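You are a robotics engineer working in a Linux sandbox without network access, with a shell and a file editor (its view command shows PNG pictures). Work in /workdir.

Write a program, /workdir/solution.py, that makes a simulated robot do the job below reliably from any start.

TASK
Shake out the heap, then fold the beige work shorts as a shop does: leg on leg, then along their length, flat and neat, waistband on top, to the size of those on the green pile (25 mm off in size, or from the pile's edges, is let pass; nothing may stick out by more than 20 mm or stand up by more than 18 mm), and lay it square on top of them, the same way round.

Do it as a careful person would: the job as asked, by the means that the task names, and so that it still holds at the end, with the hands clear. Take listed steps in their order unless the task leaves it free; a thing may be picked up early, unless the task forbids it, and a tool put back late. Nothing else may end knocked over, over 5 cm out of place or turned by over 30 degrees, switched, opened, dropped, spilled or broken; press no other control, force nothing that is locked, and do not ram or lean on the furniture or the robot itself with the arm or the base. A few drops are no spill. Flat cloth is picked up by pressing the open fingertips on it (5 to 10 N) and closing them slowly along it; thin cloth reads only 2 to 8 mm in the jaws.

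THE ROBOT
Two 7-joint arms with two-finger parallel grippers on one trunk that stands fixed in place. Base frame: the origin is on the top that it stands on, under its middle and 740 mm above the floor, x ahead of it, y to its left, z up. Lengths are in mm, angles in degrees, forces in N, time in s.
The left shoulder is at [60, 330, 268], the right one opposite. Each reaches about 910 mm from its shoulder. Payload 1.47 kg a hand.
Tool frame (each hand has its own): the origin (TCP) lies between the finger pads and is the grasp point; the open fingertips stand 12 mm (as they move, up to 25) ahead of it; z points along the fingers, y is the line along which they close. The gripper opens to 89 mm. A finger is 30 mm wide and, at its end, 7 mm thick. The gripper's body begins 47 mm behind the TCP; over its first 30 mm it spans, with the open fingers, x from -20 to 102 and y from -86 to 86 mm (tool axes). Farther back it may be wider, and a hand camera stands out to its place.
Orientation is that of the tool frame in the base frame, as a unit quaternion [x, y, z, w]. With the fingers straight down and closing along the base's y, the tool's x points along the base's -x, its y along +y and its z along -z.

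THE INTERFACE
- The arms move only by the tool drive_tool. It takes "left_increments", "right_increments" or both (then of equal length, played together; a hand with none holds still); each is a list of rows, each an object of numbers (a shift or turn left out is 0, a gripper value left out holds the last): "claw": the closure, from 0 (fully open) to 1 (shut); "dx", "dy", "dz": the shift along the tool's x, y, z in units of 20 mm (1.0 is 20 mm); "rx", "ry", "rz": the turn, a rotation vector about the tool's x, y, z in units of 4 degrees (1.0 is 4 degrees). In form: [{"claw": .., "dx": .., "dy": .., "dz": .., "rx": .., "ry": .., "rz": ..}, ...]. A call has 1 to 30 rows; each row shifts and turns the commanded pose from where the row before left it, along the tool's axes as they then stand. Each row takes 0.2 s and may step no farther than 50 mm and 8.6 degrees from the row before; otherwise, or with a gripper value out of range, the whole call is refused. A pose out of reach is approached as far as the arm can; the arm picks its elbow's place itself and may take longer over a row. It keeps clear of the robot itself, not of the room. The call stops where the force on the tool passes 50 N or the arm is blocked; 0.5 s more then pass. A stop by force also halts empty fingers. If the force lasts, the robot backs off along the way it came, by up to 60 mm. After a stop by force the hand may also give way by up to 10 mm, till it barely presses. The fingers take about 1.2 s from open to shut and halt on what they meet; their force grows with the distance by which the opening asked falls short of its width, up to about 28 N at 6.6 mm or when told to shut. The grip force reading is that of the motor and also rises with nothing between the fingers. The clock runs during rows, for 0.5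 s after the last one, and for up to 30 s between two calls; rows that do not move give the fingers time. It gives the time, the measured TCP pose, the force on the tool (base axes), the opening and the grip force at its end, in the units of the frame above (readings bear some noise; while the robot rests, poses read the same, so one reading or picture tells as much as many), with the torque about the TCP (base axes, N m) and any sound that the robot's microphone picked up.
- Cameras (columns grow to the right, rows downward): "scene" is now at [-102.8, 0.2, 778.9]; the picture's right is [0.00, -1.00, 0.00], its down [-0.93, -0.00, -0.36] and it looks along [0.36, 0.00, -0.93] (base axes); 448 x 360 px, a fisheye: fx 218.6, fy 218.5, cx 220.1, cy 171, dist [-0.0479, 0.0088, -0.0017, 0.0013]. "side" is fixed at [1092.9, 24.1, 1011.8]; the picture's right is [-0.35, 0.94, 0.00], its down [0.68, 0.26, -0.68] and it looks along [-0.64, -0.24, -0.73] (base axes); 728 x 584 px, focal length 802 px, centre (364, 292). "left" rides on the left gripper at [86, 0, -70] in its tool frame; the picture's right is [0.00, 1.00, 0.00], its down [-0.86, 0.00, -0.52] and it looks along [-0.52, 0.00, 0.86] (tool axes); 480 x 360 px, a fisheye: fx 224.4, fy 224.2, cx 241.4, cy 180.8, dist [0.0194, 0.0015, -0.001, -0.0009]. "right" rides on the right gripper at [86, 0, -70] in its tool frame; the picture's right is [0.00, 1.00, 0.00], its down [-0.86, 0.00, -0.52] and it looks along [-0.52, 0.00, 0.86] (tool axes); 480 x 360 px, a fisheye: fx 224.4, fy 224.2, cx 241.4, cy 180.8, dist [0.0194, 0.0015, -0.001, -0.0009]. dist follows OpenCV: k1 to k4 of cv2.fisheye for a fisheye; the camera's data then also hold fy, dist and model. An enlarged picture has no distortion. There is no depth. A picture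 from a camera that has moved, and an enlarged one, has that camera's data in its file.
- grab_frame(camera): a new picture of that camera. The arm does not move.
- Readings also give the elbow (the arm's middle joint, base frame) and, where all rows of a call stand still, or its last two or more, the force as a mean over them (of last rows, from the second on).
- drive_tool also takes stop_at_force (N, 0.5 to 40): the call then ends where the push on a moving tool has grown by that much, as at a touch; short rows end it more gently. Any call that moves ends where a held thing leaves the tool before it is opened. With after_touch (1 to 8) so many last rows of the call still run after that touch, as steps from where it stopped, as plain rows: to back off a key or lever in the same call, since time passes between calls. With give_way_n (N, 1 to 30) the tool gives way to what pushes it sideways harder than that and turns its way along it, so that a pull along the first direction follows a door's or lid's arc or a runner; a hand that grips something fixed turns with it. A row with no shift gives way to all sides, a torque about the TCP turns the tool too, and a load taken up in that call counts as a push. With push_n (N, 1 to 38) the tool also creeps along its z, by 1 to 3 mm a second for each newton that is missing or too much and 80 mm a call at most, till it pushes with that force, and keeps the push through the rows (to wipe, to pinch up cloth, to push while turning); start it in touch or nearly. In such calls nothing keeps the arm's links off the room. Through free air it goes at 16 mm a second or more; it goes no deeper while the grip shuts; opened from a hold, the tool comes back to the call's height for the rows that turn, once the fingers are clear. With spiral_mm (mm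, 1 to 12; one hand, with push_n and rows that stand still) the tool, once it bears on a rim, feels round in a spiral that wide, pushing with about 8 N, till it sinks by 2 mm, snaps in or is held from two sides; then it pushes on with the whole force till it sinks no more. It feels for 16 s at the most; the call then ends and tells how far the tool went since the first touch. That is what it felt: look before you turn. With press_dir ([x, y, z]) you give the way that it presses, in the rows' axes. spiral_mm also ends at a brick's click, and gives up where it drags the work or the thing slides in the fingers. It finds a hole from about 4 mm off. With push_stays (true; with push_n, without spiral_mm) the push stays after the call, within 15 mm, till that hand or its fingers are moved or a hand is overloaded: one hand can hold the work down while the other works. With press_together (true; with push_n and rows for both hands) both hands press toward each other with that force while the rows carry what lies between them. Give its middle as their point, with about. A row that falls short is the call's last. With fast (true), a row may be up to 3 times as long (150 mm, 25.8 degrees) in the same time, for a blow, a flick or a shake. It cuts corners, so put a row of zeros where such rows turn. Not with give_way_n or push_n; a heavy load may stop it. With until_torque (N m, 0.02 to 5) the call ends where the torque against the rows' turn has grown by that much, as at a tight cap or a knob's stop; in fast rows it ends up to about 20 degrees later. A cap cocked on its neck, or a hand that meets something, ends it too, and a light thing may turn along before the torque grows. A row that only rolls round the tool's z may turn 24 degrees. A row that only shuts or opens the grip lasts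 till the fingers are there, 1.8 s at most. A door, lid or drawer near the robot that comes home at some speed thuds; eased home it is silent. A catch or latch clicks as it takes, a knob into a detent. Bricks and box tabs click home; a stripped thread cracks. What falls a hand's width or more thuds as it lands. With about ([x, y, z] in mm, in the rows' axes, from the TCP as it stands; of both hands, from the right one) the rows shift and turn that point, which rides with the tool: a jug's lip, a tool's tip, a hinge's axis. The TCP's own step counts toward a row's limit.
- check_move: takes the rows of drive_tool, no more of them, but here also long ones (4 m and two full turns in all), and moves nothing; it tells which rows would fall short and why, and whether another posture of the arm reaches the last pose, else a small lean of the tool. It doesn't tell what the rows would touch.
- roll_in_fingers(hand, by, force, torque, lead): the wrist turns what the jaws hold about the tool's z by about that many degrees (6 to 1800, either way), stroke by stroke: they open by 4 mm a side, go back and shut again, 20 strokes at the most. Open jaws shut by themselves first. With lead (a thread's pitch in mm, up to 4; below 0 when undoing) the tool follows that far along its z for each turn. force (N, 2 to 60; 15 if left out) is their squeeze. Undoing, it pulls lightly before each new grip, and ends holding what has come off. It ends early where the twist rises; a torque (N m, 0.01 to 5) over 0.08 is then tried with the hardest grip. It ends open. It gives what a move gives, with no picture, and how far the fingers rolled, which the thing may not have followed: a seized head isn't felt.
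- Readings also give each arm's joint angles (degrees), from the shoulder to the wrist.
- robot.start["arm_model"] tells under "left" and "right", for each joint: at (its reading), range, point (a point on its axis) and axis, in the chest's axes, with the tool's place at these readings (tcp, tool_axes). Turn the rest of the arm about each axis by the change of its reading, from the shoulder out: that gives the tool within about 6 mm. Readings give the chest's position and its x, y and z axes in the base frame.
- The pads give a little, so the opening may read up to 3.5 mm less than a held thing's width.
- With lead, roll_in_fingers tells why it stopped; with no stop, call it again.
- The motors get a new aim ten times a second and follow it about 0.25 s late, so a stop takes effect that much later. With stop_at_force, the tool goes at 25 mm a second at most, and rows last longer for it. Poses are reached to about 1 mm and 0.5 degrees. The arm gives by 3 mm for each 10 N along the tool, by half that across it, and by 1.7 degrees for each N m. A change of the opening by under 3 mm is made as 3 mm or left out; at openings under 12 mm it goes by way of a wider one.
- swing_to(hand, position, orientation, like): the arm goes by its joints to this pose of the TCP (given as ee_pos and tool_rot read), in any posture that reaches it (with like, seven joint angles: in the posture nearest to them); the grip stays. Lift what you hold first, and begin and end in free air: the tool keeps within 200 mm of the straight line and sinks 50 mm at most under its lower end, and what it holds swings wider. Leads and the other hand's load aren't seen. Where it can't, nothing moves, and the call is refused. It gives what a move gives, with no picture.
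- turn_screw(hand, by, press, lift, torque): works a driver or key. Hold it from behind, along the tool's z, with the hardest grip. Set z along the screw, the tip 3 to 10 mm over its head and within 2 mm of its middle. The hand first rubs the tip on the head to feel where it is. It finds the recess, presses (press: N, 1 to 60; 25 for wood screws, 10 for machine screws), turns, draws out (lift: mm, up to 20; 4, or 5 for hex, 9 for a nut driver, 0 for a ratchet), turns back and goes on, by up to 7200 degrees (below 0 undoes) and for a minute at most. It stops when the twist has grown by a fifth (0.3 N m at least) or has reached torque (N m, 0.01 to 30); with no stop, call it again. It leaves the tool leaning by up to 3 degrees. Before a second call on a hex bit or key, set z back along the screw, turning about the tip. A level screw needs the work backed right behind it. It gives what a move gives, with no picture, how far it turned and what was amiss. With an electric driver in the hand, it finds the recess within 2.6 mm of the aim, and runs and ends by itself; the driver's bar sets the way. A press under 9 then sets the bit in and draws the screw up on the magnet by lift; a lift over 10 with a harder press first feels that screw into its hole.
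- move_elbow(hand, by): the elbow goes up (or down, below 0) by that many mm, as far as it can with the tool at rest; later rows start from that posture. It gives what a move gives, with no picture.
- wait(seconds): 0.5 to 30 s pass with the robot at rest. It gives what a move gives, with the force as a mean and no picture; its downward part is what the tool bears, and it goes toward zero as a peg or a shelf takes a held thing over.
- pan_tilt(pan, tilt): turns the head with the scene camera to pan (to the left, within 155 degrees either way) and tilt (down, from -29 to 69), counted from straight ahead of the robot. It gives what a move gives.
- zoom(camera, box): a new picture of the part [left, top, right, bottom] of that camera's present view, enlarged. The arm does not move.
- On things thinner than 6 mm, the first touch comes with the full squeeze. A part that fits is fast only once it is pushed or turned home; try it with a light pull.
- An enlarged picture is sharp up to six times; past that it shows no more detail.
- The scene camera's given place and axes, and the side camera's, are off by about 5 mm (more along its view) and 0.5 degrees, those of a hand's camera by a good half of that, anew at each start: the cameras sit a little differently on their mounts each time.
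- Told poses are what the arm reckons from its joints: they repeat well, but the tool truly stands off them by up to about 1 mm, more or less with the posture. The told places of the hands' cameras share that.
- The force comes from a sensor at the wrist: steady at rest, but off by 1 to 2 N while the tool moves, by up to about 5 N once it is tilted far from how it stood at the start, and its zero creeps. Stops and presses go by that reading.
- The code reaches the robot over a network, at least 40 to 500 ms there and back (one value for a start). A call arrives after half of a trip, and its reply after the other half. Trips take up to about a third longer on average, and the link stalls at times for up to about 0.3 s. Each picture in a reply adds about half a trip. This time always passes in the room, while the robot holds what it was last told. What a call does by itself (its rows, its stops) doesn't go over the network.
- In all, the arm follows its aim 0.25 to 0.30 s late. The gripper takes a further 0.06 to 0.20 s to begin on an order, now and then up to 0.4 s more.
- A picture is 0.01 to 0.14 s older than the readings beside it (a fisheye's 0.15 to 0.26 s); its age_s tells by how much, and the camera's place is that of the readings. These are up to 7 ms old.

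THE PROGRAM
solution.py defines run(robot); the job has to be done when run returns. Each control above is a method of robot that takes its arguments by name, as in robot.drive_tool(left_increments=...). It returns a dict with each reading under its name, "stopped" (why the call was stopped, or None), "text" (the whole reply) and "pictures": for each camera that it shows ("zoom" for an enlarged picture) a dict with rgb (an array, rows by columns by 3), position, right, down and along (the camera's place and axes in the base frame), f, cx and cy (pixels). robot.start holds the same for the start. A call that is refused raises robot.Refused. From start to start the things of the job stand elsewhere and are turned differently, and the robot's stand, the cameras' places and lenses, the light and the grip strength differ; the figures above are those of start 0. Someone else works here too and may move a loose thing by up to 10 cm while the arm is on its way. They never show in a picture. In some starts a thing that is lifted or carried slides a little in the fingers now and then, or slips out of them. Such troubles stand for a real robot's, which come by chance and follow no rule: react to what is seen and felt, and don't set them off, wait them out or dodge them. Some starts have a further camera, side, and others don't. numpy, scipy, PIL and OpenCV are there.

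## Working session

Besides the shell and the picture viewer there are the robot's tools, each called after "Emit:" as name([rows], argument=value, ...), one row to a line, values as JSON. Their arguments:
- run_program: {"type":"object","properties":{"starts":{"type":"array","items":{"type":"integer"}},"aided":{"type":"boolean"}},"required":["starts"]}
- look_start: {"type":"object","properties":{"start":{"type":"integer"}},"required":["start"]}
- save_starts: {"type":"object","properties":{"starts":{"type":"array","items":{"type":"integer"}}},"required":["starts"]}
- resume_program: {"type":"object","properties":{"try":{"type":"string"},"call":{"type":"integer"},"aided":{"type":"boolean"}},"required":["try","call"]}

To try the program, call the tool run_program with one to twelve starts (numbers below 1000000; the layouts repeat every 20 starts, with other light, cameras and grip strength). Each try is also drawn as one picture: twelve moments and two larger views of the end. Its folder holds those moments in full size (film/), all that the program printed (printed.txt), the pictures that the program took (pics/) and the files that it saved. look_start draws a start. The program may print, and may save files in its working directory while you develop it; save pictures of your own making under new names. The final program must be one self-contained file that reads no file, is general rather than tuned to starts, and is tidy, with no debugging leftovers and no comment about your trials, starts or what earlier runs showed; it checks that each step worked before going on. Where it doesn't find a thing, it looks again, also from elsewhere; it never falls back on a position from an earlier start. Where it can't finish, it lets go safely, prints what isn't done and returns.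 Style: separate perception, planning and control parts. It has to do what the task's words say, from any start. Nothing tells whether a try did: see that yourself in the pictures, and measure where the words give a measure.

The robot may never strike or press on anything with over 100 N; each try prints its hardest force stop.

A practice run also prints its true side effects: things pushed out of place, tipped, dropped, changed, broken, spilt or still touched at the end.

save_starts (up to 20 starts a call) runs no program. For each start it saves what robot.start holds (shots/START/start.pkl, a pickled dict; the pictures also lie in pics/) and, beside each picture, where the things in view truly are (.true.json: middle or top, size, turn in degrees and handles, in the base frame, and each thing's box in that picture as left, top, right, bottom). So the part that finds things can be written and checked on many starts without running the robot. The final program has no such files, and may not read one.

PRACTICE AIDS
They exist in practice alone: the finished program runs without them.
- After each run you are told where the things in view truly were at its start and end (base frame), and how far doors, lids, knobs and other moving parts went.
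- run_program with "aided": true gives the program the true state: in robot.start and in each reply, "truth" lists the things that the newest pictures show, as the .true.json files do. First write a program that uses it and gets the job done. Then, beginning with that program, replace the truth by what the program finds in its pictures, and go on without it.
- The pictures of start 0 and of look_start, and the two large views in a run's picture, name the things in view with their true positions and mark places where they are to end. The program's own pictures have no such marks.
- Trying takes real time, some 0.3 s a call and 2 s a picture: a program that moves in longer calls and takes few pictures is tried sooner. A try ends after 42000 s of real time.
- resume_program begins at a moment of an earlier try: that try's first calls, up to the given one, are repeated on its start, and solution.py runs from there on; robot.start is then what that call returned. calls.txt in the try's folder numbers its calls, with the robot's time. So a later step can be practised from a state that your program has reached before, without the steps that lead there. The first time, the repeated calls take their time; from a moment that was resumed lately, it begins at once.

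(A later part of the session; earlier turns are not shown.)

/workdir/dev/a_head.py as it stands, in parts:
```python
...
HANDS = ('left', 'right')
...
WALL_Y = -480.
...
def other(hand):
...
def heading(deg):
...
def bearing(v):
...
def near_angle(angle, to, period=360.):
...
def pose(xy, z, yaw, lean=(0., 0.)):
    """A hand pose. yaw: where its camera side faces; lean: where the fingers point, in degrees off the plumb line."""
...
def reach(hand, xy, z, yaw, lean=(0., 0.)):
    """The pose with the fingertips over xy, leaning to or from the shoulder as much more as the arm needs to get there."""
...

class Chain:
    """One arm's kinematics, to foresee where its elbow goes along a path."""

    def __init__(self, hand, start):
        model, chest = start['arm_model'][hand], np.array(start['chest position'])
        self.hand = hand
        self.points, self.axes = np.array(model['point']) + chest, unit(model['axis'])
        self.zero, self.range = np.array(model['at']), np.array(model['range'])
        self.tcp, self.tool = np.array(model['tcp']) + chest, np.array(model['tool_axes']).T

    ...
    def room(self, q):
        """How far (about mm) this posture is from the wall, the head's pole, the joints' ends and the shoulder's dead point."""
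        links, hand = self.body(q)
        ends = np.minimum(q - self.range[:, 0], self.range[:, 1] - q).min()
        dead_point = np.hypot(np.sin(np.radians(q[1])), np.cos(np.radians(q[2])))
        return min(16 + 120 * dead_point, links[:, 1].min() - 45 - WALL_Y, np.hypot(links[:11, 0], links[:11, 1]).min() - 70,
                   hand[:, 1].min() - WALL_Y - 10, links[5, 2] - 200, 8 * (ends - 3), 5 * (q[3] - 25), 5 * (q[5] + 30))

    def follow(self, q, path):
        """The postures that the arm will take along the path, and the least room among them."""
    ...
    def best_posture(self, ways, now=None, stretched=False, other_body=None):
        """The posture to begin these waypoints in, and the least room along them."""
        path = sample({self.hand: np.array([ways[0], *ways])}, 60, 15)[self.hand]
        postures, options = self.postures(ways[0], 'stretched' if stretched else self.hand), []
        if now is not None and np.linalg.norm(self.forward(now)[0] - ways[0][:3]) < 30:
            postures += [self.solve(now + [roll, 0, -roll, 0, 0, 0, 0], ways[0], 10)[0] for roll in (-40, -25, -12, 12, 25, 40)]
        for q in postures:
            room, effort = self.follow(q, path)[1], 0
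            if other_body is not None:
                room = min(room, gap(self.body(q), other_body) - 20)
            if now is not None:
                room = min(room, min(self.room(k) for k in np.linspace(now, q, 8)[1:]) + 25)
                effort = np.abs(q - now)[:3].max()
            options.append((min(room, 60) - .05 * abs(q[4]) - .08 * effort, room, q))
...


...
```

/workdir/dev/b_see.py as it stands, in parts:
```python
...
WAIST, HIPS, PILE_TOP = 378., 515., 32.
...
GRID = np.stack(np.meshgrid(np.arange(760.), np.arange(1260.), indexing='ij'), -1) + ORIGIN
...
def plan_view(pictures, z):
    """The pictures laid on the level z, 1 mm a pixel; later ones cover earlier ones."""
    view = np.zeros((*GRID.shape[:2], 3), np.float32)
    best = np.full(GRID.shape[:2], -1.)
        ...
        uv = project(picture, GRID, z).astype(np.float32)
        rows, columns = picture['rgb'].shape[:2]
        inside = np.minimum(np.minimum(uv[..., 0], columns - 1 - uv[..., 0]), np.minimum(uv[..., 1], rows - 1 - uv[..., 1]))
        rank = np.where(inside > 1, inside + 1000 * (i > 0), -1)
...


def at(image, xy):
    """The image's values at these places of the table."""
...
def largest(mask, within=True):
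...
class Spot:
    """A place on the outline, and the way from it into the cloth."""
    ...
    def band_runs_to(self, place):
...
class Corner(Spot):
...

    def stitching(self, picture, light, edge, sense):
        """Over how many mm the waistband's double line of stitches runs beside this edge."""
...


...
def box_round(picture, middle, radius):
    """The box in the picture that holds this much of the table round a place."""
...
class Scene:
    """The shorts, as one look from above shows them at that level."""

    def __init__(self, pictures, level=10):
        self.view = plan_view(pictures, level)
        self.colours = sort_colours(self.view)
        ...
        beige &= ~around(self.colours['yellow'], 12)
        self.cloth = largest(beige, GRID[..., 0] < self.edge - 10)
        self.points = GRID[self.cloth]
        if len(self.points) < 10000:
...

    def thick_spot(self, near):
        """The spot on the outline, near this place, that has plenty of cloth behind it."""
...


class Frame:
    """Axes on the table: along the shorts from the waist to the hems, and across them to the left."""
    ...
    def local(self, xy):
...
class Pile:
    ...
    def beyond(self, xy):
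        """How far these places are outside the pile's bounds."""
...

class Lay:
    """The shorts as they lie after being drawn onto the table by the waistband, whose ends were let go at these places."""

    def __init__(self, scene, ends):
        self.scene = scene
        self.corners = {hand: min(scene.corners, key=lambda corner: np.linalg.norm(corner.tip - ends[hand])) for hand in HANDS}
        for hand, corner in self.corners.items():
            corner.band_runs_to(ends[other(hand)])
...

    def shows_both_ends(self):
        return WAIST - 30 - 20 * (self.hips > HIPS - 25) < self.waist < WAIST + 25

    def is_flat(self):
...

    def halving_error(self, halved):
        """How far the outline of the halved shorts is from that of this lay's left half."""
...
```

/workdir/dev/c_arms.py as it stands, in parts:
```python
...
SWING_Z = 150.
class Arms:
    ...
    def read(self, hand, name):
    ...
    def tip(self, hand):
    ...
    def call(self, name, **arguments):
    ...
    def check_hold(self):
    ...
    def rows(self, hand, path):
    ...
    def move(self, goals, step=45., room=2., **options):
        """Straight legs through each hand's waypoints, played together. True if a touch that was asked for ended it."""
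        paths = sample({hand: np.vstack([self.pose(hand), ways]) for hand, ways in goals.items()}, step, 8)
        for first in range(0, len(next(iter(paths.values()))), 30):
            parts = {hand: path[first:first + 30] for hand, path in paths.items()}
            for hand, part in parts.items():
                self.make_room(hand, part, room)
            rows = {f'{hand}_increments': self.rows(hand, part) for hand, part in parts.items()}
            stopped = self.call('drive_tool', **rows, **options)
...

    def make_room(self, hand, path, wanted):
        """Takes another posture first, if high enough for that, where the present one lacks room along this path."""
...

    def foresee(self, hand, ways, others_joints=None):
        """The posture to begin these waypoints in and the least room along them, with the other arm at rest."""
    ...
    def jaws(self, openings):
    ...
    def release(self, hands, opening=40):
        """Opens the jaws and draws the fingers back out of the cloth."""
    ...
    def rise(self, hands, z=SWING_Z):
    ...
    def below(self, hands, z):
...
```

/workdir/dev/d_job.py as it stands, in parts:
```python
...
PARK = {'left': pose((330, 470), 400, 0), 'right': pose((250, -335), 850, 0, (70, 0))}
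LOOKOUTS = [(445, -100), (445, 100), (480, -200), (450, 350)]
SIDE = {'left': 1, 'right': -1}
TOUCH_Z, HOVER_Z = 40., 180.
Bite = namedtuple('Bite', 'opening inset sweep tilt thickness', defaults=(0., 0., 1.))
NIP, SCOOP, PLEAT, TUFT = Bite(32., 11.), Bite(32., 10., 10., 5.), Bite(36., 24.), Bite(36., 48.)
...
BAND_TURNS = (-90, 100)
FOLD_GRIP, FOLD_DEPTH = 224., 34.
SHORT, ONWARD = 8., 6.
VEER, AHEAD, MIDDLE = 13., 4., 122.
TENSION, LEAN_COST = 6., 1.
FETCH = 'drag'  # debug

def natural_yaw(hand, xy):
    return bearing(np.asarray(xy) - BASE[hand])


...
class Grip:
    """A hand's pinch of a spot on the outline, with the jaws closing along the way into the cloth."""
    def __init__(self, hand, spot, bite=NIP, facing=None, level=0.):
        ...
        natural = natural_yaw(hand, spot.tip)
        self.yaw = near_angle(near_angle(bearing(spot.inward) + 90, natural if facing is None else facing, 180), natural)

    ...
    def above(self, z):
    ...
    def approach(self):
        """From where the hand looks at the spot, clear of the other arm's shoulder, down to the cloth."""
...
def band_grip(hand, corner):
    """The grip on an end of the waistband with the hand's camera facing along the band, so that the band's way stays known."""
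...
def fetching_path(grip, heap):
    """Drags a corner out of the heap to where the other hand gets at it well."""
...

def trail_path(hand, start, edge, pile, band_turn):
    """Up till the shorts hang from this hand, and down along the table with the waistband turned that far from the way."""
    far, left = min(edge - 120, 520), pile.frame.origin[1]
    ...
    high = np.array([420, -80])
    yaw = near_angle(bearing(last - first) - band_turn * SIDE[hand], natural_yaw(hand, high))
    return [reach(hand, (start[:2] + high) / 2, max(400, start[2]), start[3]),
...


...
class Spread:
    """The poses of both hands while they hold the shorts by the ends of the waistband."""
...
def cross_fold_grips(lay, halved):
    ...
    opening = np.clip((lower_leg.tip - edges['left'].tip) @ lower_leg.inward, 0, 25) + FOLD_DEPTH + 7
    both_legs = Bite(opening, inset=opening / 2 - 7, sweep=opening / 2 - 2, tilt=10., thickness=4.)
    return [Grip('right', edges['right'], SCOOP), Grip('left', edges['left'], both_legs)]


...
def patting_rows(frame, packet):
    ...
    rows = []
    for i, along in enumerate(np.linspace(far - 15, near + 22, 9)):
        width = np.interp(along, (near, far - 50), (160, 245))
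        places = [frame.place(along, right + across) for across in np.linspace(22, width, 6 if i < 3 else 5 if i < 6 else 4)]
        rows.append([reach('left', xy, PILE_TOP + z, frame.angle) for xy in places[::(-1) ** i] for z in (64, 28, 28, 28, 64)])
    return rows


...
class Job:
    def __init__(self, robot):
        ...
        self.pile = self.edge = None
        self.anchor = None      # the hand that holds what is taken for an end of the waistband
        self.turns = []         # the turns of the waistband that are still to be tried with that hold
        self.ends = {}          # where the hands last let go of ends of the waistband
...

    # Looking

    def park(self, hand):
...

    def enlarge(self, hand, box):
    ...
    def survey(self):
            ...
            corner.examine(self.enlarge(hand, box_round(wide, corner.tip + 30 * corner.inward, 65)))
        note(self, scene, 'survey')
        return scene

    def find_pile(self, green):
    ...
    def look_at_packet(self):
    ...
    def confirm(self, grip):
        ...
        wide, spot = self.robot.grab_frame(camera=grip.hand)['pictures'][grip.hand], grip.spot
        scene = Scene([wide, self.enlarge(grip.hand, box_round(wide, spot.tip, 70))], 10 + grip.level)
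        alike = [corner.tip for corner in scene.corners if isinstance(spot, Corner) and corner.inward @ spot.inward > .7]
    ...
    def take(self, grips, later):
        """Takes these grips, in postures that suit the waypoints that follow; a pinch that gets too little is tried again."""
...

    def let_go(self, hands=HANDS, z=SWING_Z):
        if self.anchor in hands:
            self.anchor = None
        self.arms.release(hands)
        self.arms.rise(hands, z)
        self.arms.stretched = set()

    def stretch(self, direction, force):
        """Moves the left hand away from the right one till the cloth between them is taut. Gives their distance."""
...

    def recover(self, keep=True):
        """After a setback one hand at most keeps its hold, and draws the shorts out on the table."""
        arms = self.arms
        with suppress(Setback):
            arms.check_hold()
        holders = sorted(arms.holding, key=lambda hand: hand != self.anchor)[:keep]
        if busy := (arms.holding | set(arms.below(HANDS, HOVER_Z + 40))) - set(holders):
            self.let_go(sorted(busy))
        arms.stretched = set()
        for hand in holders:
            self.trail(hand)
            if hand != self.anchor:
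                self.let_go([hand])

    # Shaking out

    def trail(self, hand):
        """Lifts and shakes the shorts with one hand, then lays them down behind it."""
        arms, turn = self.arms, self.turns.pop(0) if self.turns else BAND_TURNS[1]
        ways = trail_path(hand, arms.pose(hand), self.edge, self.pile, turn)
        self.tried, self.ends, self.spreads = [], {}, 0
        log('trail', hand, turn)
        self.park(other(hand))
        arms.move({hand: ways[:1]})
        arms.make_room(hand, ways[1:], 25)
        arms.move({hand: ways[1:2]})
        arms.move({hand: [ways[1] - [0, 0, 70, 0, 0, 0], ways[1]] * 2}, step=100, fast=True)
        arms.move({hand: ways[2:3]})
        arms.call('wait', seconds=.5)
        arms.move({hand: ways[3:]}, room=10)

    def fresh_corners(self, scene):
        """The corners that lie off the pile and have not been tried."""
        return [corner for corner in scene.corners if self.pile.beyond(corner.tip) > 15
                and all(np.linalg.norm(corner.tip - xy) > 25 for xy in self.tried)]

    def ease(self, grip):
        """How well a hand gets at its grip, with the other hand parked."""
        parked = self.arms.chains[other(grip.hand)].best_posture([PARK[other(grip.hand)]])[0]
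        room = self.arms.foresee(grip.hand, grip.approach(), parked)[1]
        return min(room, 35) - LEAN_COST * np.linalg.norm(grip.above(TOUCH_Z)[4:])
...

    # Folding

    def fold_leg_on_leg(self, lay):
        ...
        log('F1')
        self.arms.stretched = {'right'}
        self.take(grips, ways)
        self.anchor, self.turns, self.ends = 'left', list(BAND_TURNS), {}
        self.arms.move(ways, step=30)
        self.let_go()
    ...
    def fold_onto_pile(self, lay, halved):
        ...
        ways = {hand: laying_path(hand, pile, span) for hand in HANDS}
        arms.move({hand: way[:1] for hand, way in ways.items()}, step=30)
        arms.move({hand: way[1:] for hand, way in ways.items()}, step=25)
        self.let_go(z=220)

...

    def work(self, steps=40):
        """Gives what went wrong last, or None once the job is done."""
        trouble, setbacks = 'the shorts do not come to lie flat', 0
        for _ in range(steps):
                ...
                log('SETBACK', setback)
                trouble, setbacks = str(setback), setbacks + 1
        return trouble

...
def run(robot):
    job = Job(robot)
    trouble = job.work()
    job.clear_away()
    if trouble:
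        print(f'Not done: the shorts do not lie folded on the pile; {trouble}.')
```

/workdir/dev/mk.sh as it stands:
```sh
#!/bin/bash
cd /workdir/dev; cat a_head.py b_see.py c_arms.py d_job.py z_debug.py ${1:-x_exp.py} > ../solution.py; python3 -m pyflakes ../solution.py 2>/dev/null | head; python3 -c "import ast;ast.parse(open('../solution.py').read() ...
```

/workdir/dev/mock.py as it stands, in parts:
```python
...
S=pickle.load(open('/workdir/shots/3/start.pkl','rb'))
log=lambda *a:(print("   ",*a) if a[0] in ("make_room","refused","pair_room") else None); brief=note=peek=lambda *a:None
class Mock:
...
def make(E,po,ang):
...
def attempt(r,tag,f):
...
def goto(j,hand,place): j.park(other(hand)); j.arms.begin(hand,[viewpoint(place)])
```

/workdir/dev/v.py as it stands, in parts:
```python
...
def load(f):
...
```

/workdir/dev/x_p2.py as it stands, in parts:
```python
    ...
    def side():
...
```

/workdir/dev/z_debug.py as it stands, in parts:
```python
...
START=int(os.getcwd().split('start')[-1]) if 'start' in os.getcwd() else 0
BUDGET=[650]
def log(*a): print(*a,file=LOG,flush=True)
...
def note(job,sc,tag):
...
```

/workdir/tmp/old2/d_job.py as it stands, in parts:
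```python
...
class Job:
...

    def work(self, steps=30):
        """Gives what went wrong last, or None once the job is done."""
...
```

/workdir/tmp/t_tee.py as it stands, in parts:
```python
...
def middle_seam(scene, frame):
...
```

```bash
cd /workdir/dev; mkdir -p ../bak; tar czf ../bak/dev033.tgz *.py
python3 - <<'EOF'
def sub(f,pairs):
    s=open(f).read()
    for a,b in pairs:
        assert s.count(a)==1,(f,s.count(a),a)
        s=s.replace(a,b)
    open(f,'w').write(s)

sub('a_head.py',[
('''class Chain:
''','''def off_dead_point(q):
    """How far (0 to 1) a posture is from that in which the shoulder cannot move the elbow every way."""
    return np.hypot(np.sin(np.radians(q[1])), np.cos(np.radians(q[2])))


class Chain:
'''),
('''        dead_point = np.hypot(np.sin(np.radians(q[1])), np.cos(np.radians(q[2])))
        return min(16 + 120 * dead_point, links[:, 1].min() - 45 - WALL_Y, np.hypot(links[:11, 0], links[:11, 1]).min() - 70,
                   hand[:, 1].min() - WALL_Y - 10, links[5, 2] - 200, 8 * (ends - 3), 5 * (q[3] - 25), 5 * (q[5] + 30))
''','''        wall, pole = min(links[:, 1].min() - 45, hand[:, 1].min() - 10) - WALL_Y, np.hypot(*links[:11, :2].T).min() - 70
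        return min(wall, pole, 16 + 120 * off_dead_point(q), links[5, 2] - 200, 8 * (ends - 3), 5 * (q[3] - 25), 5 * (q[5] + 30))
'''),
('''                room = min(room, min(self.room(k) for k in np.linspace(now, q, 8)[1:]) + 25)
''','''                room = min(room, min(self.room(k) for k in np.linspace(now, q, 8)[1:]) + 25 + 2 * max(0, -self.room(now)))
'''),
])

sub('b_see.py',[
('''    """The pictures laid on the level z, 1 mm a pixel; later ones cover earlier ones."""
''','''    """The pictures laid on the level z, 1 mm a pixel; later ones cover earlier ones. The gripper's body is left out."""
'''),
('''        rows, columns = picture['rgb'].shape[:2]
        inside =''','''        rows, columns = picture['rgb'].shape[:2] * np.array([.85 if picture.get('model') == 'fisheye' else 1, 1])
        inside ='''),
('''    def stitching(self''','''    def is_sure(self):
        return self.stitches >= 22 and self.angle <= 106

    def stitching(self'''),
('''    """The shorts, as one look from above shows them at that level."""

    def __init__(self, pictures, level=10):
''','''    """The shorts, as one look from above shows them at that level; near is a place where they are expected."""

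    def __init__(self, pictures, level=10, near=None):
'''),
('''        self.cloth = largest(beige, GRID[..., 0] < self.edge - 10)
''','''        self.cloth = largest(beige, GRID[..., 0] < self.edge - 10 if near is None else np.linalg.norm(GRID - near, axis=-1) < 90)
'''),
('''    def thick_spot(self''','''    def corner_at(self, place):
        return min(self.corners, key=lambda corner: np.linalg.norm(corner.tip - place), default=None)

    def thick_spot(self'''),
('''class Lay:
''','''def middle_seam(view, frame):
    """Where the middle seam meets the waistband's line of stitches, or None."""
    def grooves(turned, places, length):
        strip = ndi.uniform_filter1d(at(light, turned.origin + places @ turned.axes), length, axis=0)
        return np.minimum(np.roll(strip, 3, 1), np.roll(strip, -3, 1)) - strip

    light = ndi.gaussian_filter(np.log(view.mean(-1) + 8), .8)
    grid = np.stack(np.meshgrid(np.arange(-20., 170), np.arange(-210., 211), indexing='ij'), -1)
    best, found, window = .025, None, np.s_[30:130, 30:-30]
    for skew in range(-20, 21, 4):
        turned = Frame(frame.origin, frame.angle + skew)
        stem = np.roll(grooves(turned, grid, 31), -24, 0)
        flank = ndi.maximum_filter1d(stem, 3, axis=1)
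        band = ndi.maximum_filter1d(grooves(turned, grid.swapaxes(0, 1), 15).T, 5, axis=0)
        score = np.min([stem, 3 * (np.roll(flank, 6, 1) + np.roll(flank, -6, 1)), np.roll(band, 18, 1), np.roll(band, -18, 1)], 0)
        if score[window].max() > best:
            best, found = score[window].max(), turned.place(*grid[window].reshape(-1, 2)[np.argmax(score[window])])
    return found


class Lay:
'''),
('''        self.corners = {hand: min(scene.corners, key=lambda corner: np.linalg.norm(corner.tip - ends[hand])) for hand in HANDS}
''','''        self.corners = {hand: scene.corner_at(ends[hand]) for hand in HANDS}
'''),
('''    def shows_both_ends(self):
        return WAIST - 30 - 20 * (self.hips > HIPS - 25) < self.waist < WAIST + 25
''','''    def shows_both_ends(self):
        return WAIST - 50 < self.waist < WAIST + 25 and self.hips > HIPS - 35
'''),
('''    def halving_error(self''','''    def side_seam(self, view):
        """The spot on the waistband's edge where a side seam ends, if the shorts lie rolled so that it is on top."""
        seam = middle_seam(view, self.frame)
        log('middle seam', seam if seam is None else self.frame.local(seam))
        offset = 0 if seam is None else self.frame.local(seam)[1]
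        if abs(offset) < 25:
            return None
        rim, across = self.frame.local(self.scene.rim), offset - np.sign(offset) * WAIST / 2
        along = rim[np.abs(rim[:, 1] - across) < 2, 0].min(initial=np.inf)
        return Spot(self.frame.place(along, across), self.frame.axes[0]) if along < 40 else None

    def halving_error(self'''),
])

sub('c_arms.py',[
('''        for first in range(0, len(next(iter(paths.values()))), 30):
            parts = {hand: path[first:first + 30] for hand, path in paths.items()}
            for hand, part in parts.items():
                self.make_room(hand, part, room)
''','''        while any(paths.values()):
            for hand, path in paths.items():
                self.make_room(hand, path, room)
            count = 30 if options else min(self.foreseeable(hand, path) for hand, path in paths.items())
            parts, paths = ({hand: path[part] for hand, path in paths.items()} for part in (np.s_[:count], np.s_[count:]))
'''),
('''    def make_room(self''','''    def foreseeable(self, hand, path):
        """How many steps to go at once: few near the shoulder's dead point, where the elbow may stray toward the wall."""
        postures, _ = self.chains[hand].follow(self.read(hand, 'joint angles'), path[:26])
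        return next((i + 4 for i, q in enumerate(postures) if hand == 'right' and off_dead_point(q) < .33), 30)

    def make_room(self'''),
])

s=open('d_job.py').read()
def cut(a,b,new):
    global s
    i=s.index(a); j=s.index(b,i); s=s[:i]+new+s[j:]
def rep(a,b):
    global s
    assert s.count(a)==1,(s.count(a),a); s=s.replace(a,b)
cut("Bite = namedtuple","FOLD_GRIP, FOLD_DEPTH",'''Bite = namedtuple('Bite', 'opening inset sweep tilt thickness turn', defaults=(0., 0., 1., 0.))
NIP, SCOOP, PLEAT, TUFT = Bite(32., 11.), Bite(32., 10., 10., 5.), Bite(36., 24.), Bite(36., 48.)
SEAM = Bite(32., 22., turn=90.)
SECOND_BITES = {NIP: SCOOP, SCOOP: PLEAT}
''')
cut("TENSION, LEAN_COST","\n\ndef natural_yaw","TENSION = 6.\n")
rep('''near_angle(near_angle(bearing(spot.inward) + 90, natural if facing is None else facing, 180), natural)''',
    '''near_angle(near_angle(bearing(spot.inward) + 90 + bite.turn, natural if facing is None else facing, 180), natural)''')
rep('''def trail_path(hand, start, edge, pile, band_turn):
    """Up till the shorts hang from this hand, and down along the table with the waistband turned that far from the way."""''',
'''def trail_path(hand, start, edge, pile):
    """Up till the shorts hang from this hand, and down along the table with the waistband turned across the way."""''')
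rep("bearing(last - first) - band_turn * SIDE[hand]","bearing(last - first) + 90 * SIDE[hand]")
rep("tilt=10., thickness=4.)","tilt=10., thickness=3.3)")
rep("np.linspace(far - 15, near + 22, 9)","np.linspace(far - 12, near + 22, 9)")
rep('''        rows.append([reach('left', xy, PILE_TOP + z, frame.angle) for xy in places[::(-1) ** i] for z in (64, 28, 28, 28, 64)])''',
'''        heights = (64, *[23 if i < 4 else 27] * 3, 64)
        rows.append([reach('left', xy, PILE_TOP + z, frame.angle) for xy in places[::(-1) ** i] for z in heights])''')
cut("        self.anchor = None      # the hand","\n    # Looking",'''        self.anchors = {}   # the merit of what each hand holds for an end of the waistband
        self.ends = {}      # where each hand let go of that, and what merit is left to it
        self.tried = []     # corners that were no good since the shorts last moved
        self.spreads = 0    # how often the shorts were spread since they last hung from one hand
''')
rep("10 + grip.level)","10 + grip.level, spot.tip)")
cut("    def let_go(self","    def stretch(self",'''    def let_go(self, hands=HANDS, z=SWING_Z):
        for hand in set(hands) & set(self.anchors):
            self.ends[hand] = (self.arms.tip(hand), self.anchors.pop(hand) / 2 - 2)
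        self.arms.release(hands)
        self.arms.rise(hands, z)
        self.arms.stretched = set()

''')
cut("    def recover(self","    # Folding",'''    def recover(self, keep=True):
        """After a setback one hand at most keeps its hold; if it has lifted the shorts, it draws them out on the table."""
        arms = self.arms
        with suppress(Setback):
            arms.check_hold()
        self.anchors = {hand: merit for hand, merit in self.anchors.items() if hand in arms.holding}
        lifted = arms.holding - set(arms.below(HANDS, 100))
        holders = sorted(lifted | set(self.anchors), key=lambda hand: (hand in self.anchors, hand), reverse=True)[:keep]
        if busy := (arms.holding | set(arms.below(HANDS, HOVER_Z + 40))) - set(holders):
            self.let_go(sorted(busy))
        arms.stretched = set()
        for hand in lifted & set(holders):
            self.trail(hand)

    # Shaking out

    def trail(self, hand):
        """Lifts and shakes the shorts with one hand and lays them down behind it. It holds on to an end of the waistband."""
        arms, ways = self.arms, trail_path(hand, self.arms.pose(hand), self.edge, self.pile)
        self.tried, self.ends, self.spreads = [], {}, 0
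        log('trail', hand)
        self.park(other(hand))
        arms.move({hand: ways[:1]})
        arms.make_room(hand, ways[1:], 25)
        arms.move({hand: ways[1:2]})
        trouble(self, 'hang', hand)  # debug
        arms.move({hand: [ways[1] - [0, 0, 70, 0, 0, 0], ways[1]] * 2}, step=100, fast=True)
        arms.move({hand: ways[2:3]})
        arms.call('wait', seconds=.5)
        arms.move({hand: ways[3:]}, room=10)
        if hand not in self.anchors:
            self.let_go([hand])

    def take_and_trail(self, grip, merit=None):
        self.take([grip], {grip.hand: trail_path(grip.hand, grip.above(TOUCH_Z), self.edge, self.pile)})
        self.anchors = {} if merit is None else {grip.hand: merit}
        self.trail(grip.hand)

    def fresh_corners(self, scene):
        """The corners that lie off the pile and have not been tried."""
        return [corner for corner in scene.corners if self.pile.beyond(corner.tip) > 15
                and all(np.linalg.norm(corner.tip - xy) > 25 for xy in self.tried)]

    def ease(self, grip):
        """How well a hand gets at its grip, with the other hand parked. Fingers that lean out of the cloth pinch badly."""
        parked = self.arms.chains[other(grip.hand)].best_posture([PARK[other(grip.hand)]])[0]
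        room, lean = self.arms.foresee(grip.hand, grip.approach(), parked)[1], grip.above(TOUCH_Z)[4:]
        return min(room, 35) - np.linalg.norm(lean) - 6 * max(0, -lean @ grip.spot.inward)

    def merit(self, corner, scene):
        """How much a corner is like an end of the waistband, by its looks or by what came of holding it."""
        for place, merit in self.ends.values():
            if corner is scene.corner_at(place) and np.linalg.norm(corner.tip - place) < 50:
                return max(merit, corner.merit()) if corner.is_sure() else merit
        return corner.merit()

    def take_one_end(self, scene):
        """Takes the corner that is most like an end of the waistband, or fetches it for the hand of that side."""
        for corner in sorted(self.fresh_corners(scene), key=partial(self.merit, scene=scene), reverse=True):
            self.tried.append(corner.tip)
            own, helper = band_grip(corner.hand(), corner), Grip(other(corner.hand()), corner)
            log('first', own.hand, own.xy, own.yaw, bearing(corner.inward), 'merit', self.merit(corner, scene), 'ease', self.ease(own), self.ease(helper))
            if self.ease(own) > 5:
                return self.take_and_trail(own, corner.merit())
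            if self.ease(helper) > -10:
                return self.fetch(helper, scene)
        self.tried = []
        self.pull_out(scene, 0)

    def fetch(self, grip, scene):
        ways = {grip.hand: fetching_path(grip, scene.points.mean(0))}
        self.take([grip], ways)
        self.arms.move(ways, step=30)
        self.tried, self.ends = [], {grip.hand: (self.arms.tip(grip.hand), grip.spot.merit() + 15)}
        self.let_go([grip.hand])

    def pull_out(self, scene, level):
        """Takes the shorts by a tuft well inside their outline, and trails them over the table."""
        hand = 'left' if scene.points[:, 1].mean() > 0 else 'right'
        log('pull_out', hand)
        self.take_and_trail(Grip(hand, scene.thick_spot(self.pile.frame.place(0, 150) if level else (350, 0)), TUFT, level=level))

    def take_other_end(self, scene, anchor):
        """Takes the waistband's free end if the trailed shorts show it, and spreads them."""
        hand, holder, corners = other(anchor), self.arms.pose(anchor), self.fresh_corners(scene)
        merit = partial(far_end_merit, holder=holder, scene=scene)
        corner = max(corners, key=merit, default=None)
        log('far ends', np.array([merit(corner) for corner in scene.corners]), 'anchor', self.anchors)
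        rivals = [rival for rival in corners if rival is not corner and rival.is_sure() and rival.merit() > self.anchors[anchor] + 10]
        if corner is None or merit(corner) < -15 or rivals and not corner.is_sure():
            return self.let_go([anchor])
        self.tried.append(corner.tip)
        corner.band_runs_to(holder[:2])
        grip = band_grip(hand, corner)
        log('second', grip.hand, grip.xy, grip.yaw, corner.hand())
        self.take([grip], {hand: [grip.above(200), *Spread(self.edge, self.pile).preview[hand]]})
        self.anchors[hand] = corner.merit()
        self.spread()

    def take_both_ends(self, lay):
        self.ends = {}
        self.take([band_grip(hand, lay.corners[hand]) for hand in HANDS[::-1]], Spread(self.edge, self.pile).preview)
        self.anchors = {hand: lay.corners[hand].merit() for hand in HANDS}
        self.spread()

    def take_side_seam(self, spot):
        grip = max((Grip(hand, spot, SEAM, bearing(-spot.inward)) for hand in HANDS[::-1]), key=self.ease)
        log('seam', grip.hand, grip.xy, grip.yaw, self.ease(grip))
        self.ends = {}
        self.take_and_trail(grip, 25)

    def spread(self):
        """With an end of the waistband in each hand: stretches the band, shakes, and draws the shorts onto the table."""
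        arms, spread = self.arms, Spread(self.edge, self.pile)
        arms.move({hand: [reach(hand, arms.tip(hand), 200, arms.pose(hand)[3])] for hand in HANDS})
        arms.move(spread.ways(spread.hang, np.clip(arms.span(), 295, 320)))
        for hand in HANDS:
            arms.make_room(hand, spread.preview[hand], 15)
        span = min(self.stretch(heading(90), TENSION) - 3, WAIST + 20)
        log('span', span)
        arms.move(spread.ways(spread.hang, span - 10))
        trouble(self, 'spread')  # debug
        arms.move(spread.ways(spread.shake, span - 10), step=120, fast=True)
        arms.move(spread.ways(spread.draw, span), step=35)
        self.tried, self.spreads = [], self.spreads + 1
        self.let_go()

    def shake_out(self):
        """One step toward shorts that lie flat. Gives their lay once they do."""
        scene, wide = self.survey()
        if self.pile is None:
            self.find_pile(GRID[largest(scene.colours['green'])])
        if self.anchors:
            return self.take_other_end(scene, *self.anchors)
        if np.mean(self.pile.beyond(scene.points) < 0) > .25:
            return self.pull_out(self.look_at_packet(), PILE_TOP + 15)
        if len(self.ends) == 2 and len(scene.corners) > 1:
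            lay = Lay(scene, {hand: place for hand, (place, _) in self.ends.items()})
            if lay.is_flat():
                return lay
            if lay.shows_both_ends() and self.spreads < 3:
                return self.take_both_ends(lay)
            if seam := lay.side_seam(plan_view([self.enlarge('right', box_round(wide, lay.frame.place(50, 0), 200))], 10)):
                return self.take_side_seam(seam)
        return self.take_one_end(scene)

''')
rep("        note(self, scene, 'survey')\n        return scene\n","        note(self, scene, 'survey')\n        return scene, wide\n")
rep('''        self.arms.stretched = {'right'}
        self.take(grips, ways)
        self.anchor, self.turns, self.ends = 'left', list(BAND_TURNS), {}
''','''        self.arms.stretched, self.ends = {'right'}, {}
        self.take(grips, ways)
        trouble(self, 'F1', ways=ways)  # debug
''')
rep('''        arms.move({hand: way[:1] for hand, way in ways.items()}, step=30)
''','''        arms.move({hand: way[:1] for hand, way in ways.items()}, step=30)
        trouble(self, 'F2')  # debug
''')
rep("        self.anchor = None\n        for step in","        self.anchors = {}\n        for step in")
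rep("def work(self, steps=40)","def work(self, steps=30)")
rep("        trouble, setbacks = 'the shorts do not come to lie flat', 0","        failure, setbacks = 'the shorts do not come to lie flat', 0")
rep("                trouble, setbacks = str(setback), setbacks + 1\n        return trouble","                failure, setbacks = str(setback), setbacks + 1\n        return failure")
rep("    trouble = job.work()","    failure = job.work()")
rep("    if trouble:\n","    if failure:\n"); rep("{trouble}","{failure}")
open('d_job.py','w').write(s)
EOF
grep -n "anchor\b\|turns\|BAND_TURNS" d_job.py | head -20; ./mk.sh; cat ../tmp/lays.pkl | wc -c
```

```text
339:    def take_other_end(self, scene, anchor):
341:        hand, holder, corners = other(anchor), self.arms.pose(anchor), self.fresh_corners(scene)
344:        log('far ends', np.array([merit(corner) for corner in scene.corners]), 'anchor', self.anchors)
345:        rivals = [rival for rival in corners if rival is not corner and rival.is_sure() and rival.merit() > self.anchors[anchor] + 10]
347:            return self.let_go([anchor])
1086
```

```bash
cd /workdir/dev; cat > x_exp.py <<'EOF'
PLAN={}
def vary():
    PLAN.update({49:{'F2':'left'},43:{'F1':'right'},51:{'spread':'right'},40:{'hang':1},44:{'hang':1},45:{'hang':1},47:{'roll':60},48:{'roll':110}}.get(START,{}))
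    BUDGET[0]=620
    log('VARY',PLAN)
def trouble(job,stage,hand=None,ways=None):
    if stage not in PLAN: return
    who=PLAN.pop(stage); hand=hand or who; a=job.arms
    if ways: a.move({h:w[:2] for h,w in ways.items()},step=30)
    log('DROP',stage,hand); a.jaws({hand:25}); a.call('wait',seconds=.5); a.jaws({hand:0}); a.check_hold()
_shake=Job.shake_out
def shake_out(job):
    lay=_shake(job)
    if lay and 'roll' in PLAN:
        d=PLAN.pop('roll'); across=-WAIST/2+d; rim=lay.frame.local(lay.scene.rim)
        log('ROLL',d); return job.take_side_seam(Spot(lay.frame.place(rim[np.abs(rim[:,1]-across)<2,0].min(),across),lay.frame.axes[0]))
    return lay
Job.shake_out=shake_out
EOF
sed -i 's/brief=note=peek=lambda \*a:None/brief=note=peek=trouble=lambda *a,**k:None/' mock.py
cat > ../tmp/k6.py <<'EOF'
exec(open('/workdir/dev/mock.py').read())
L=pickle.load(open('/workdir/tmp/lays.pkl','rb'))
def scn(cs,mean):
    s=Scene.__new__(Scene); s.corners=cs; s.points=np.array([mean],float); return s
for k in map(int,sys.argv[1:]):
    E,po,ang,B,inw=L[k]; print('==',k,L[k])
    r,j=make(E,po,ang); a=j.arms; j.pile.beyond=lambda xy:100
    attempt(r,'look',lambda:(goto(j,'right',LOOKOUTS[0]),goto(j,'left',j.pile.points.mean(0))))
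    attempt(r,'first',lambda:j.take_one_end(scn([corner(B-11*heading(inw),inw)],B+130*heading(inw+10))))
    if not j.anchors:
        t=list(j.ends.values())[0][0]; print('  fetched to',t); goto(j,'right',LOOKOUTS[0])
        attempt(r,'first2',lambda:j.take_one_end(scn([corner(t,-70)],B)))
    h,=j.anchors; H=a.pose(h); print('  ',h,H,a.read(h,'joint angles'))
    goto(j,other(h),LOOKOUTS[0]); A=corner((310,-50),-30,-1)
    attempt(r,'second',lambda:j.take_other_end(scn([A],[450,-50]),h))
    goto(j,'right',LOOKOUTS[0]); e={h:v[0] for h,v in j.ends.items()}; c=(e['left'][1]+e['right'][1])/2; x=e['left'][0]-10
    for d in (-130,-60,60,130):
        goto(j,'right',LOOKOUTS[0])
        attempt(r,'seam %d'%d,lambda:j.take_side_seam(Spot(np.array([x,c+d]),heading(0)))); print('    ',j.anchors); j.let_go(list(j.anchors))
EOF
./mk.sh; cd ..; for k in 0 2 12 19; do (timeout 500 python3 tmp/k6.py $k > tmp/k6_$k.txt 2>&1 &) ; done; sleep 100; cat tmp/k6_*.txt; nproc
```

```text
== 0 (np.float64(674.0), (313.0, 339.8), 1.5, (307.8, -191.2), 1.8208854598450237)
look L 148 R 49 gap 330 miss 0
first L 148 R 45 gap 175 miss 0
   right [ 380. -345.   45.  154.   -0.   -0.] [ -22.   -6.   20.  159.    5.   26. -160.]
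    make_room right 0.21212237329189065 34.96281722951504
    swing holding right [ 418. -164.  560.] [ 26.   1. -23.   0.  -3.  -0.   2.]
second L 81 R (17, [229.0, -172.0, 150.0], [17, -51, 27, 167, 24, 63, -87]) gap 53 miss 0
seam -130 L 145 R (17, [229.0, -172.0, 150.0], [17, -51, 27, 167, 24, 63, -87]) gap 201 miss 0
     {'right': 25}
seam -60 L 145 R (-22, [380.0, -345.0, 150.0], [-41, -29, 38, 153, 22, 53, -175]) gap 201 miss 0
     {'right': 25}
seam 60 L 145 R (3, [380.0, -345.0, 150.0], [-35, -27, 33, 153, 18, 52, -172]) gap 201 miss 0
     {'right': 25}
seam 130 L 145 R 26 gap 142 miss 0
     {'right': 25}
== 12 (np.float64(580.0), (262.7, 289.7), -1.0, (309.6, -306.9), 27.088168072198464)
look L 148 R 49 gap 330 miss 0
first L 49 R 49 gap 77 miss 0
  fetched to [300.  30.]
first2 L 151 R 47 gap 201 miss 0
   right [ 380. -345.   45.  154.    0.    0.] [ -32.   -6.   31.  159.    8.   26. -162.]
    make_room right -120.74513813475858 35.85131848475804
    swing holding right [ 418. -164.  560.] [-31. -14.   9.  -1.  17.   4. -13.]
second L 82 R (23, [380.0, -345.0, 200.0], [-30, -31, 25, 148, 14, 61, -169]) gap 53 miss 0
seam -130 L 145 R 28 gap 236 miss 0
     {'right': 25}
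seam -60 L 145 R (24, [380.0, -345.0, 150.0], [-30, -26, 27, 153, 15, 51, -169]) gap 236 miss 0
     {'right': 25}
seam 60 L 145 R 45 gap 206 miss 0
     {'right': 25}
    make_room right 7.382029452328425 45.40551234622825
    swing holding right [323.  17. 400.] [ 24.   5. -18.   0.  -6.  -1.   5.]
seam 130 L 145 R 26 gap 143 miss 0
     {'right': 25}
== 19 (np.float64(581.0), (270.4, 260.2), 5.5, (240.1, -254.7), 28.850815186450422)
look L 148 R 49 gap 330 miss 0
first L 69 R 49 gap 58 miss 0
  fetched to [300.  30.]
first2 L 110 R 47 gap 177 miss 0
   right [ 380. -345.   45.  154.    0.    0.] [ -30.   -6.   29.  159.    7.   26. -162.]
    make_room right -17.750941804177955 36.09887780081448
    swing holding right [ 419. -193.  560.] [-44. -19.  13.  -2.  23.   6. -18.]
second L 40 R 30 gap 57 miss 0
seam -130 L 126 R 35 gap 202 miss 0
     {'right': 25}
seam -60 L 126 R (-6, [380.0, -345.0, 150.0], [-38, -28, 35, 153, 20, 53, -173]) gap 202 miss 0
     {'right': 25}
seam 60 L 126 R 33 gap 202 miss 0
     {'right': 25}
    make_room right 9.882704216277489 47.49669957318349
    swing holding right [334.   3. 400.] [12.  3. -9.  0. -4. -1.  3.]
seam 130 L 126 R 34 gap 176 miss 0
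     {'right': 25}
== 2 (np.float64(580.0), (258.9, 270.2), 3.0, (240.2, -301.1), 12.824221052440903)
look L 148 R 49 gap 330 miss 0
first L 51 R 49 gap 46 miss 0
  fetched to [300.  30.]
first2 L 148 R 47 gap 205 miss 0
   right [ 380. -345.   45.  154.   -0.   -0.] [ -30.   -6.   29.  159.    7.   26. -162.]
    make_room right -16.04101463260264 35.869252488733196
    swing holding right [ 418. -183.  560.] [-35. -14.  13.  -1.  18.   4. -13.]
    make_room right -67.00513728132444 47.89324527264523
    swing holding right [ 419. -202.  560.] [ -6. -38. -53.  -2.  45.   7. -35.]
second L 82 R (20, [408.0, -202.0, 570.0], [-81, 13, 120, 62, -14, 119, -78]) gap 57 miss 0
seam -130 L 145 R 42 gap 252 miss 0
     {'right': 25}
seam -60 L 145 R (5, [380.0, -345.0, 150.0], [-35, -27, 32, 153, 18, 52, -171]) gap 252 miss 0
     {'right': 25}
seam 60 L 145 R 36 gap 231 miss 0
     {'right': 25}
    make_room right -149.45376032142838 43.754058179612684
    swing holding right [331.   8. 400.] [ 58. -32. -79.   1.  26.  -4. -22.]
seam 130 L 145 R 32 gap 166 miss 0
     {'right': 25}
2
```

Emit:
run_program(starts=[42,52,57,58,49,43,51,40,44,45,47,48], aided=true)

```text
start 42: the program ran to its end; ended at 665 s after 424 calls; force stops 0; side effects: work shorts is still touched; picture: runs/034_start42/film.png
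truly, at the start (base frame, mm): beige work shorts middle [338.0, -270.0, 30.0], its own corners (two of the hem, then the upper outer ends) [[388.0, -273.0, 1.0], [369.0, -163.0, 1.0], [251.0, -155.0, 4.0], [244.0, -299.0, 3.0]], the middle of its top edge [304.0, -193.0, 1.0], 19% lying open
truly, at the end (base frame, mm): beige work shorts middle [430.0, -87.0, 20.0], its own corners (two of the hem, then the upper outer ends) [[487.0, 167.0, 5.0], [358.0, 44.0, 1.0], [385.0, -277.0, 1.0], [477.0, -221.0, 5.0]], the middle of its top edge [385.0, -166.0, 7.0], 38% lying open

start 52: the program ran to its end; ended at 633 s after 411 calls; force stops 0; side effects: none; picture: runs/034_start52/film.png
truly, at the start (base frame, mm): beige work shorts middle [394.0, -250.0, 30.0], its own corners (two of the hem, then the upper outer ends) [[443.0, -239.0, 1.0], [398.0, -137.0, 1.0], [282.0, -159.0, 4.0], [311.0, -300.0, 3.0]], the middle of its top edge [343.0, -183.0, 1.0], 19% lying open
truly, at the end (base frame, mm): beige work shorts middle [414.0, -75.0, 22.0], its own corners (two of the hem, then the upper outer ends) [[449.0, 142.0, 2.0], [482.0, 44.0, 1.0], [473.0, -255.0, 16.0], [352.0, -233.0, 7.0]], the middle of its top edge [370.0, -340.0, 8.0], 33% lying open; folded green shorts middle [405.0, 449.0, 24.0], turned 91.0 degrees; folded green shorts middle [413.0, 451.0, 8.0], turned 88.0 degrees; duster middle [116.0, 554.0, 19.0], its own corners [[198.0, 500.0, 4.0], [130.0, 561.0, 1.0], [146.0, 602.0, 25.0], [34.0, 445.0, 2.0]], 28% lying open

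start 57: the program ran to its end; ended at 670 s after 455 calls; force stops 0; side effects: work shorts is still touched; picture: runs/034_start57/film.png
truly, at the start (base frame, mm): beige work shorts middle [336.0, -176.0, 30.0], its own corners (two of the hem, then the upper outer ends) [[385.0, -187.0, 1.0], [385.0, -75.0, 1.0], [270.0, -48.0, 4.0], [239.0, -189.0, 3.0]], the middle of its top edge [316.0, -94.0, 1.0], 19% lying open
truly, at the end (base frame, mm): beige work shorts middle [410.0, -28.0, 22.0], its own corners (two of the hem, then the upper outer ends) [[383.0, -168.0, 2.0], [245.0, 103.0, 24.0], [562.0, -92.0, 7.0], [464.0, -233.0, 9.0]], the middle of its top edge [476.0, -177.0, 20.0], 32% lying open; folded green shorts middle [374.0, 461.0, 8.0], turned 92.0 degrees; folded green shorts middle [366.0, 461.0, 24.0], turned 94.0 degrees

start 58: the program ran to its end; ended at 630 s after 359 calls; force stops 0; side effects: none; picture: runs/034_start58/film.png
truly, at the start (base frame, mm): beige work shorts middle [362.0, -274.0, 30.0], its own corners (two of the hem, then the upper outer ends) [[405.0, -300.0, 1.0], [442.0, -195.0, 1.0], [342.0, -132.0, 4.0], [267.0, -254.0, 3.0]], the middle of its top edge [371.0, -190.0, 1.0], 19% lying open
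truly, at the end (base frame, mm): beige work shorts middle [407.0, -32.0, 12.0], its own corners (two of the hem, then the upper outer ends) [[405.0, 216.0, 2.0], [425.0, -318.0, 13.0], [582.0, -56.0, 9.0], [584.0, -18.0, 24.0]], the middle of its top edge [543.0, -44.0, 1.0], 55% lying open; folded green shorts middle [388.0, 445.0, 24.0], turned 97.0 degrees; folded green shorts middle [394.0, 443.0, 8.0], turned 95.0 degrees; duster middle [116.0, 554.0, 19.0], its own corners [[198.0, 500.0, 4.0], [130.0, 561.0, 1.0], [146.0, 603.0, 25.0], [34.0, 445.0, 2.0]], 28% lying open

start 49: the program ran to its end; ended at 635 s after 384 calls; force stops 0; side effects: none; picture: runs/034_start49/film.png
truly, at the start (base frame, mm): beige work shorts middle [374.0, -209.0, 30.0], its own corners (two of the hem, then the upper outer ends) [[424.0, -211.0, 1.0], [403.0, -101.0, 1.0], [285.0, -96.0, 4.0], [281.0, -240.0, 3.0]], the middle of its top edge [339.0, -133.0, 1.0], 19% lying open
truly, at the end (base frame, mm): beige work shorts middle [378.0, -22.0, 24.0], its own corners (two of the hem, then the upper outer ends) [[355.0, -115.0, 1.0], [444.0, -57.0, 2.0], [302.0, 54.0, 34.0], [251.0, 54.0, 38.0]], the middle of its top edge [294.0, 210.0, 7.0], 33% lying open; folded green shorts middle [368.0, 475.0, 24.0], turned 88.0 degrees; folded green shorts middle [376.0, 474.0, 8.0], turned 85.0 degrees; duster middle [116.0, 554.0, 19.0], its own corners [[198.0, 500.0, 4.0], [130.0, 561.0, 1.0], [146.0, 603.0, 25.0], [34.0, 445.0, 2.0]], 28% lying open

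start 43: the program ran to its end; ended at 651 s after 419 calls; force stops 0; side effects: work shorts is still touched; picture: runs/034_start43/film.png
truly, at the start (base frame, mm): beige work shorts middle [380.0, -256.0, 30.0], its own corners (two of the hem, then the upper outer ends) [[428.0, -271.0, 1.0], [439.0, -160.0, 1.0], [328.0, -122.0, 4.0], [282.0, -258.0, 3.0]], the middle of its top edge [369.0, -172.0, 1.0], 19% lying open
truly, at the end (base frame, mm): beige work shorts middle [411.0, -88.0, 22.0], its own corners (two of the hem, then the upper outer ends) [[410.0, 117.0, 2.0], [539.0, 68.0, 5.0], [350.0, -158.0, 4.0], [270.0, -251.0, 12.0]], the middle of its top edge [373.0, -337.0, 8.0], 41% lying open

start 51: the program ran to its end; ended at 675 s after 369 calls; force stops 0; side effects: none; picture: runs/034_start51/film.png
truly, at the start (base frame, mm): beige work shorts middle [375.0, -180.0, 30.0], its own corners (two of the hem, then the upper outer ends) [[420.0, -200.0, 1.0], [444.0, -91.0, 1.0], [337.0, -41.0, 4.0], [277.0, -172.0, 3.0]], the middle of its top edge [372.0, -96.0, 1.0], 19% lying open
truly, at the end (base frame, mm): beige work shorts middle [397.0, -11.0, 8.0], its own corners (two of the hem, then the upper outer ends) [[652.0, 53.0, -28.0], [462.0, 135.0, 2.0], [227.0, -244.0, 12.0], [555.0, -154.0, 23.0]], the middle of its top edge [409.0, -195.0, 2.0], 55% lying open; folded green shorts middle [421.0, 422.0, 24.0], turned 91.0 degrees; folded green shorts middle [429.0, 424.0, 8.0], turned 88.0 degrees; duster middle [166.0, 554.0, 19.0], its own corners [[248.0, 500.0, 4.0], [180.0, 561.0, 1.0], [196.0, 602.0, 25.0], [84.0, 445.0, 2.0]], 28% lying open

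start 40: the program ran to its end; ended at 634 s after 402 calls; force stops 0; side effects: work shorts is still touched; picture: runs/034_start40/film.png
truly, at the start (base frame, mm): beige work shorts middle [409.0, -185.0, 30.0], its own corners (two of the hem, then the upper outer ends) [[458.0, -198.0, 1.0], [464.0, -87.0, 1.0], [350.0, -54.0, 4.0], [312.0, -192.0, 3.0]], the middle of its top edge [394.0, -102.0, 1.0], 19% lying open
truly, at the end (base frame, mm): beige work shorts middle [432.0, -128.0, 18.0], its own corners (two of the hem, then the upper outer ends) [[418.0, 74.0, 2.0], [329.0, 46.0, 2.0], [468.0, -294.0, 2.0], [519.0, -172.0, 5.0]], the middle of its top edge [550.0, -143.0, 3.0], 36% lying open

start 44: the program ran to its end; ended at 627 s after 345 calls; force stops 0; side effects: work shorts is still touched; picture: runs/034_start44/film.png
truly, at the start (base frame, mm): beige work shorts middle [516.0, -269.0, 30.0], its own corners (two of the hem, then the upper outer ends) [[565.0, -280.0, 1.0], [564.0, -168.0, 1.0], [449.0, -142.0, 4.0], [419.0, -283.0, 3.0]], the middle of its top edge [495.0, -188.0, 1.0], 19% lying open
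truly, at the end (base frame, mm): beige work shorts middle [468.0, -76.0, 22.0], its own corners (two of the hem, then the upper outer ends) [[429.0, 174.0, 5.0], [523.0, 100.0, 9.0], [482.0, -267.0, 6.0], [472.0, -212.0, 3.0]], the middle of its top edge [382.0, -352.0, 8.0], 38% lying open

start 45: the program ran to its end; ended at 650 s after 445 calls; force stops 0; side effects: none; picture: runs/034_start45/film.png
truly, at the start (base frame, mm): beige work shorts middle [480.0, -251.0, 30.0], its own corners (two of the hem, then the upper outer ends) [[523.0, -277.0, 1.0], [560.0, -172.0, 1.0], [460.0, -109.0, 4.0], [385.0, -231.0, 3.0]], the middle of its top edge [489.0, -167.0, 1.0], 19% lying open
truly, at the end (base frame, mm): beige work shorts middle [429.0, 7.0, 8.0], its own corners (two of the hem, then the upper outer ends) [[336.0, -263.0, 2.0], [712.0, -51.0, -43.0], [429.0, 221.0, 2.0], [338.0, 175.0, 4.0]], the middle of its top edge [240.0, 194.0, 6.0], 70% lying open; duster middle [216.0, 554.0, 19.0], its own corners [[298.0, 500.0, 4.0], [230.0, 561.0, 1.0], [246.0, 603.0, 25.0], [134.0, 445.0, 2.0]], 28% lying open; folded green shorts middle [486.0, 466.0, 24.0], turned 90.0 degrees; folded green shorts middle [494.0, 468.0, 8.0], turned 88.0 degrees

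start 47: the program ran to its end; ended at 645 s after 417 calls; force stops 0; side effects: work shorts is still touched; picture: runs/034_start47/film.png
truly, at the start (base frame, mm): beige work shorts middle [451.0, -267.0, 30.0], its own corners (two of the hem, then the upper outer ends) [[499.0, -255.0, 1.0], [451.0, -154.0, 1.0], [335.0, -181.0, 4.0], [369.0, -320.0, 3.0]], the middle of its top edge [397.0, -201.0, 1.0], 19% lying open
truly, at the end (base frame, mm): beige work shorts middle [444.0, -91.0, 15.0], its own corners (two of the hem, then the upper outer ends) [[546.0, 188.0, 11.0], [461.0, -37.0, 2.0], [377.0, -343.0, 29.0], [405.0, -181.0, 1.0]], the middle of its top edge [312.0, -227.0, 13.0], 44% lying open

start 48: the program ran to its end; ended at 669 s after 495 calls; force stops 0; side effects: work shorts is still touched; picture: runs/034_start48/film.png
truly, at the start (base frame, mm): beige work shorts middle [472.0, -211.0, 30.0], its own corners (two of the hem, then the upper outer ends) [[521.0, -218.0, 1.0], [515.0, -107.0, 1.0], [398.0, -87.0, 4.0], [376.0, -229.0, 3.0]], the middle of its top edge [447.0, -130.0, 1.0], 19% lying open
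truly, at the end (base frame, mm): beige work shorts middle [415.0, -49.0, 23.0], its own corners (two of the hem, then the upper outer ends) [[439.0, -99.0, 1.0], [461.0, 116.0, 16.0], [357.0, -213.0, 11.0], [421.0, -207.0, 3.0]], the middle of its top edge [512.0, -176.0, 12.0], 33% lying open; folded green shorts middle [508.0, 414.0, 8.0], turned 91.0 degrees; folded green shorts middle [501.0, 414.0, 24.0], turned 93.0 degrees; duster middle [216.0, 554.0, 19.0], its own corners [[298.0, 500.0, 4.0], [230.0, 561.0, 1.0], [246.0, 602.0, 25.0], [134.0, 445.0, 2.0]], 28% lying open
```

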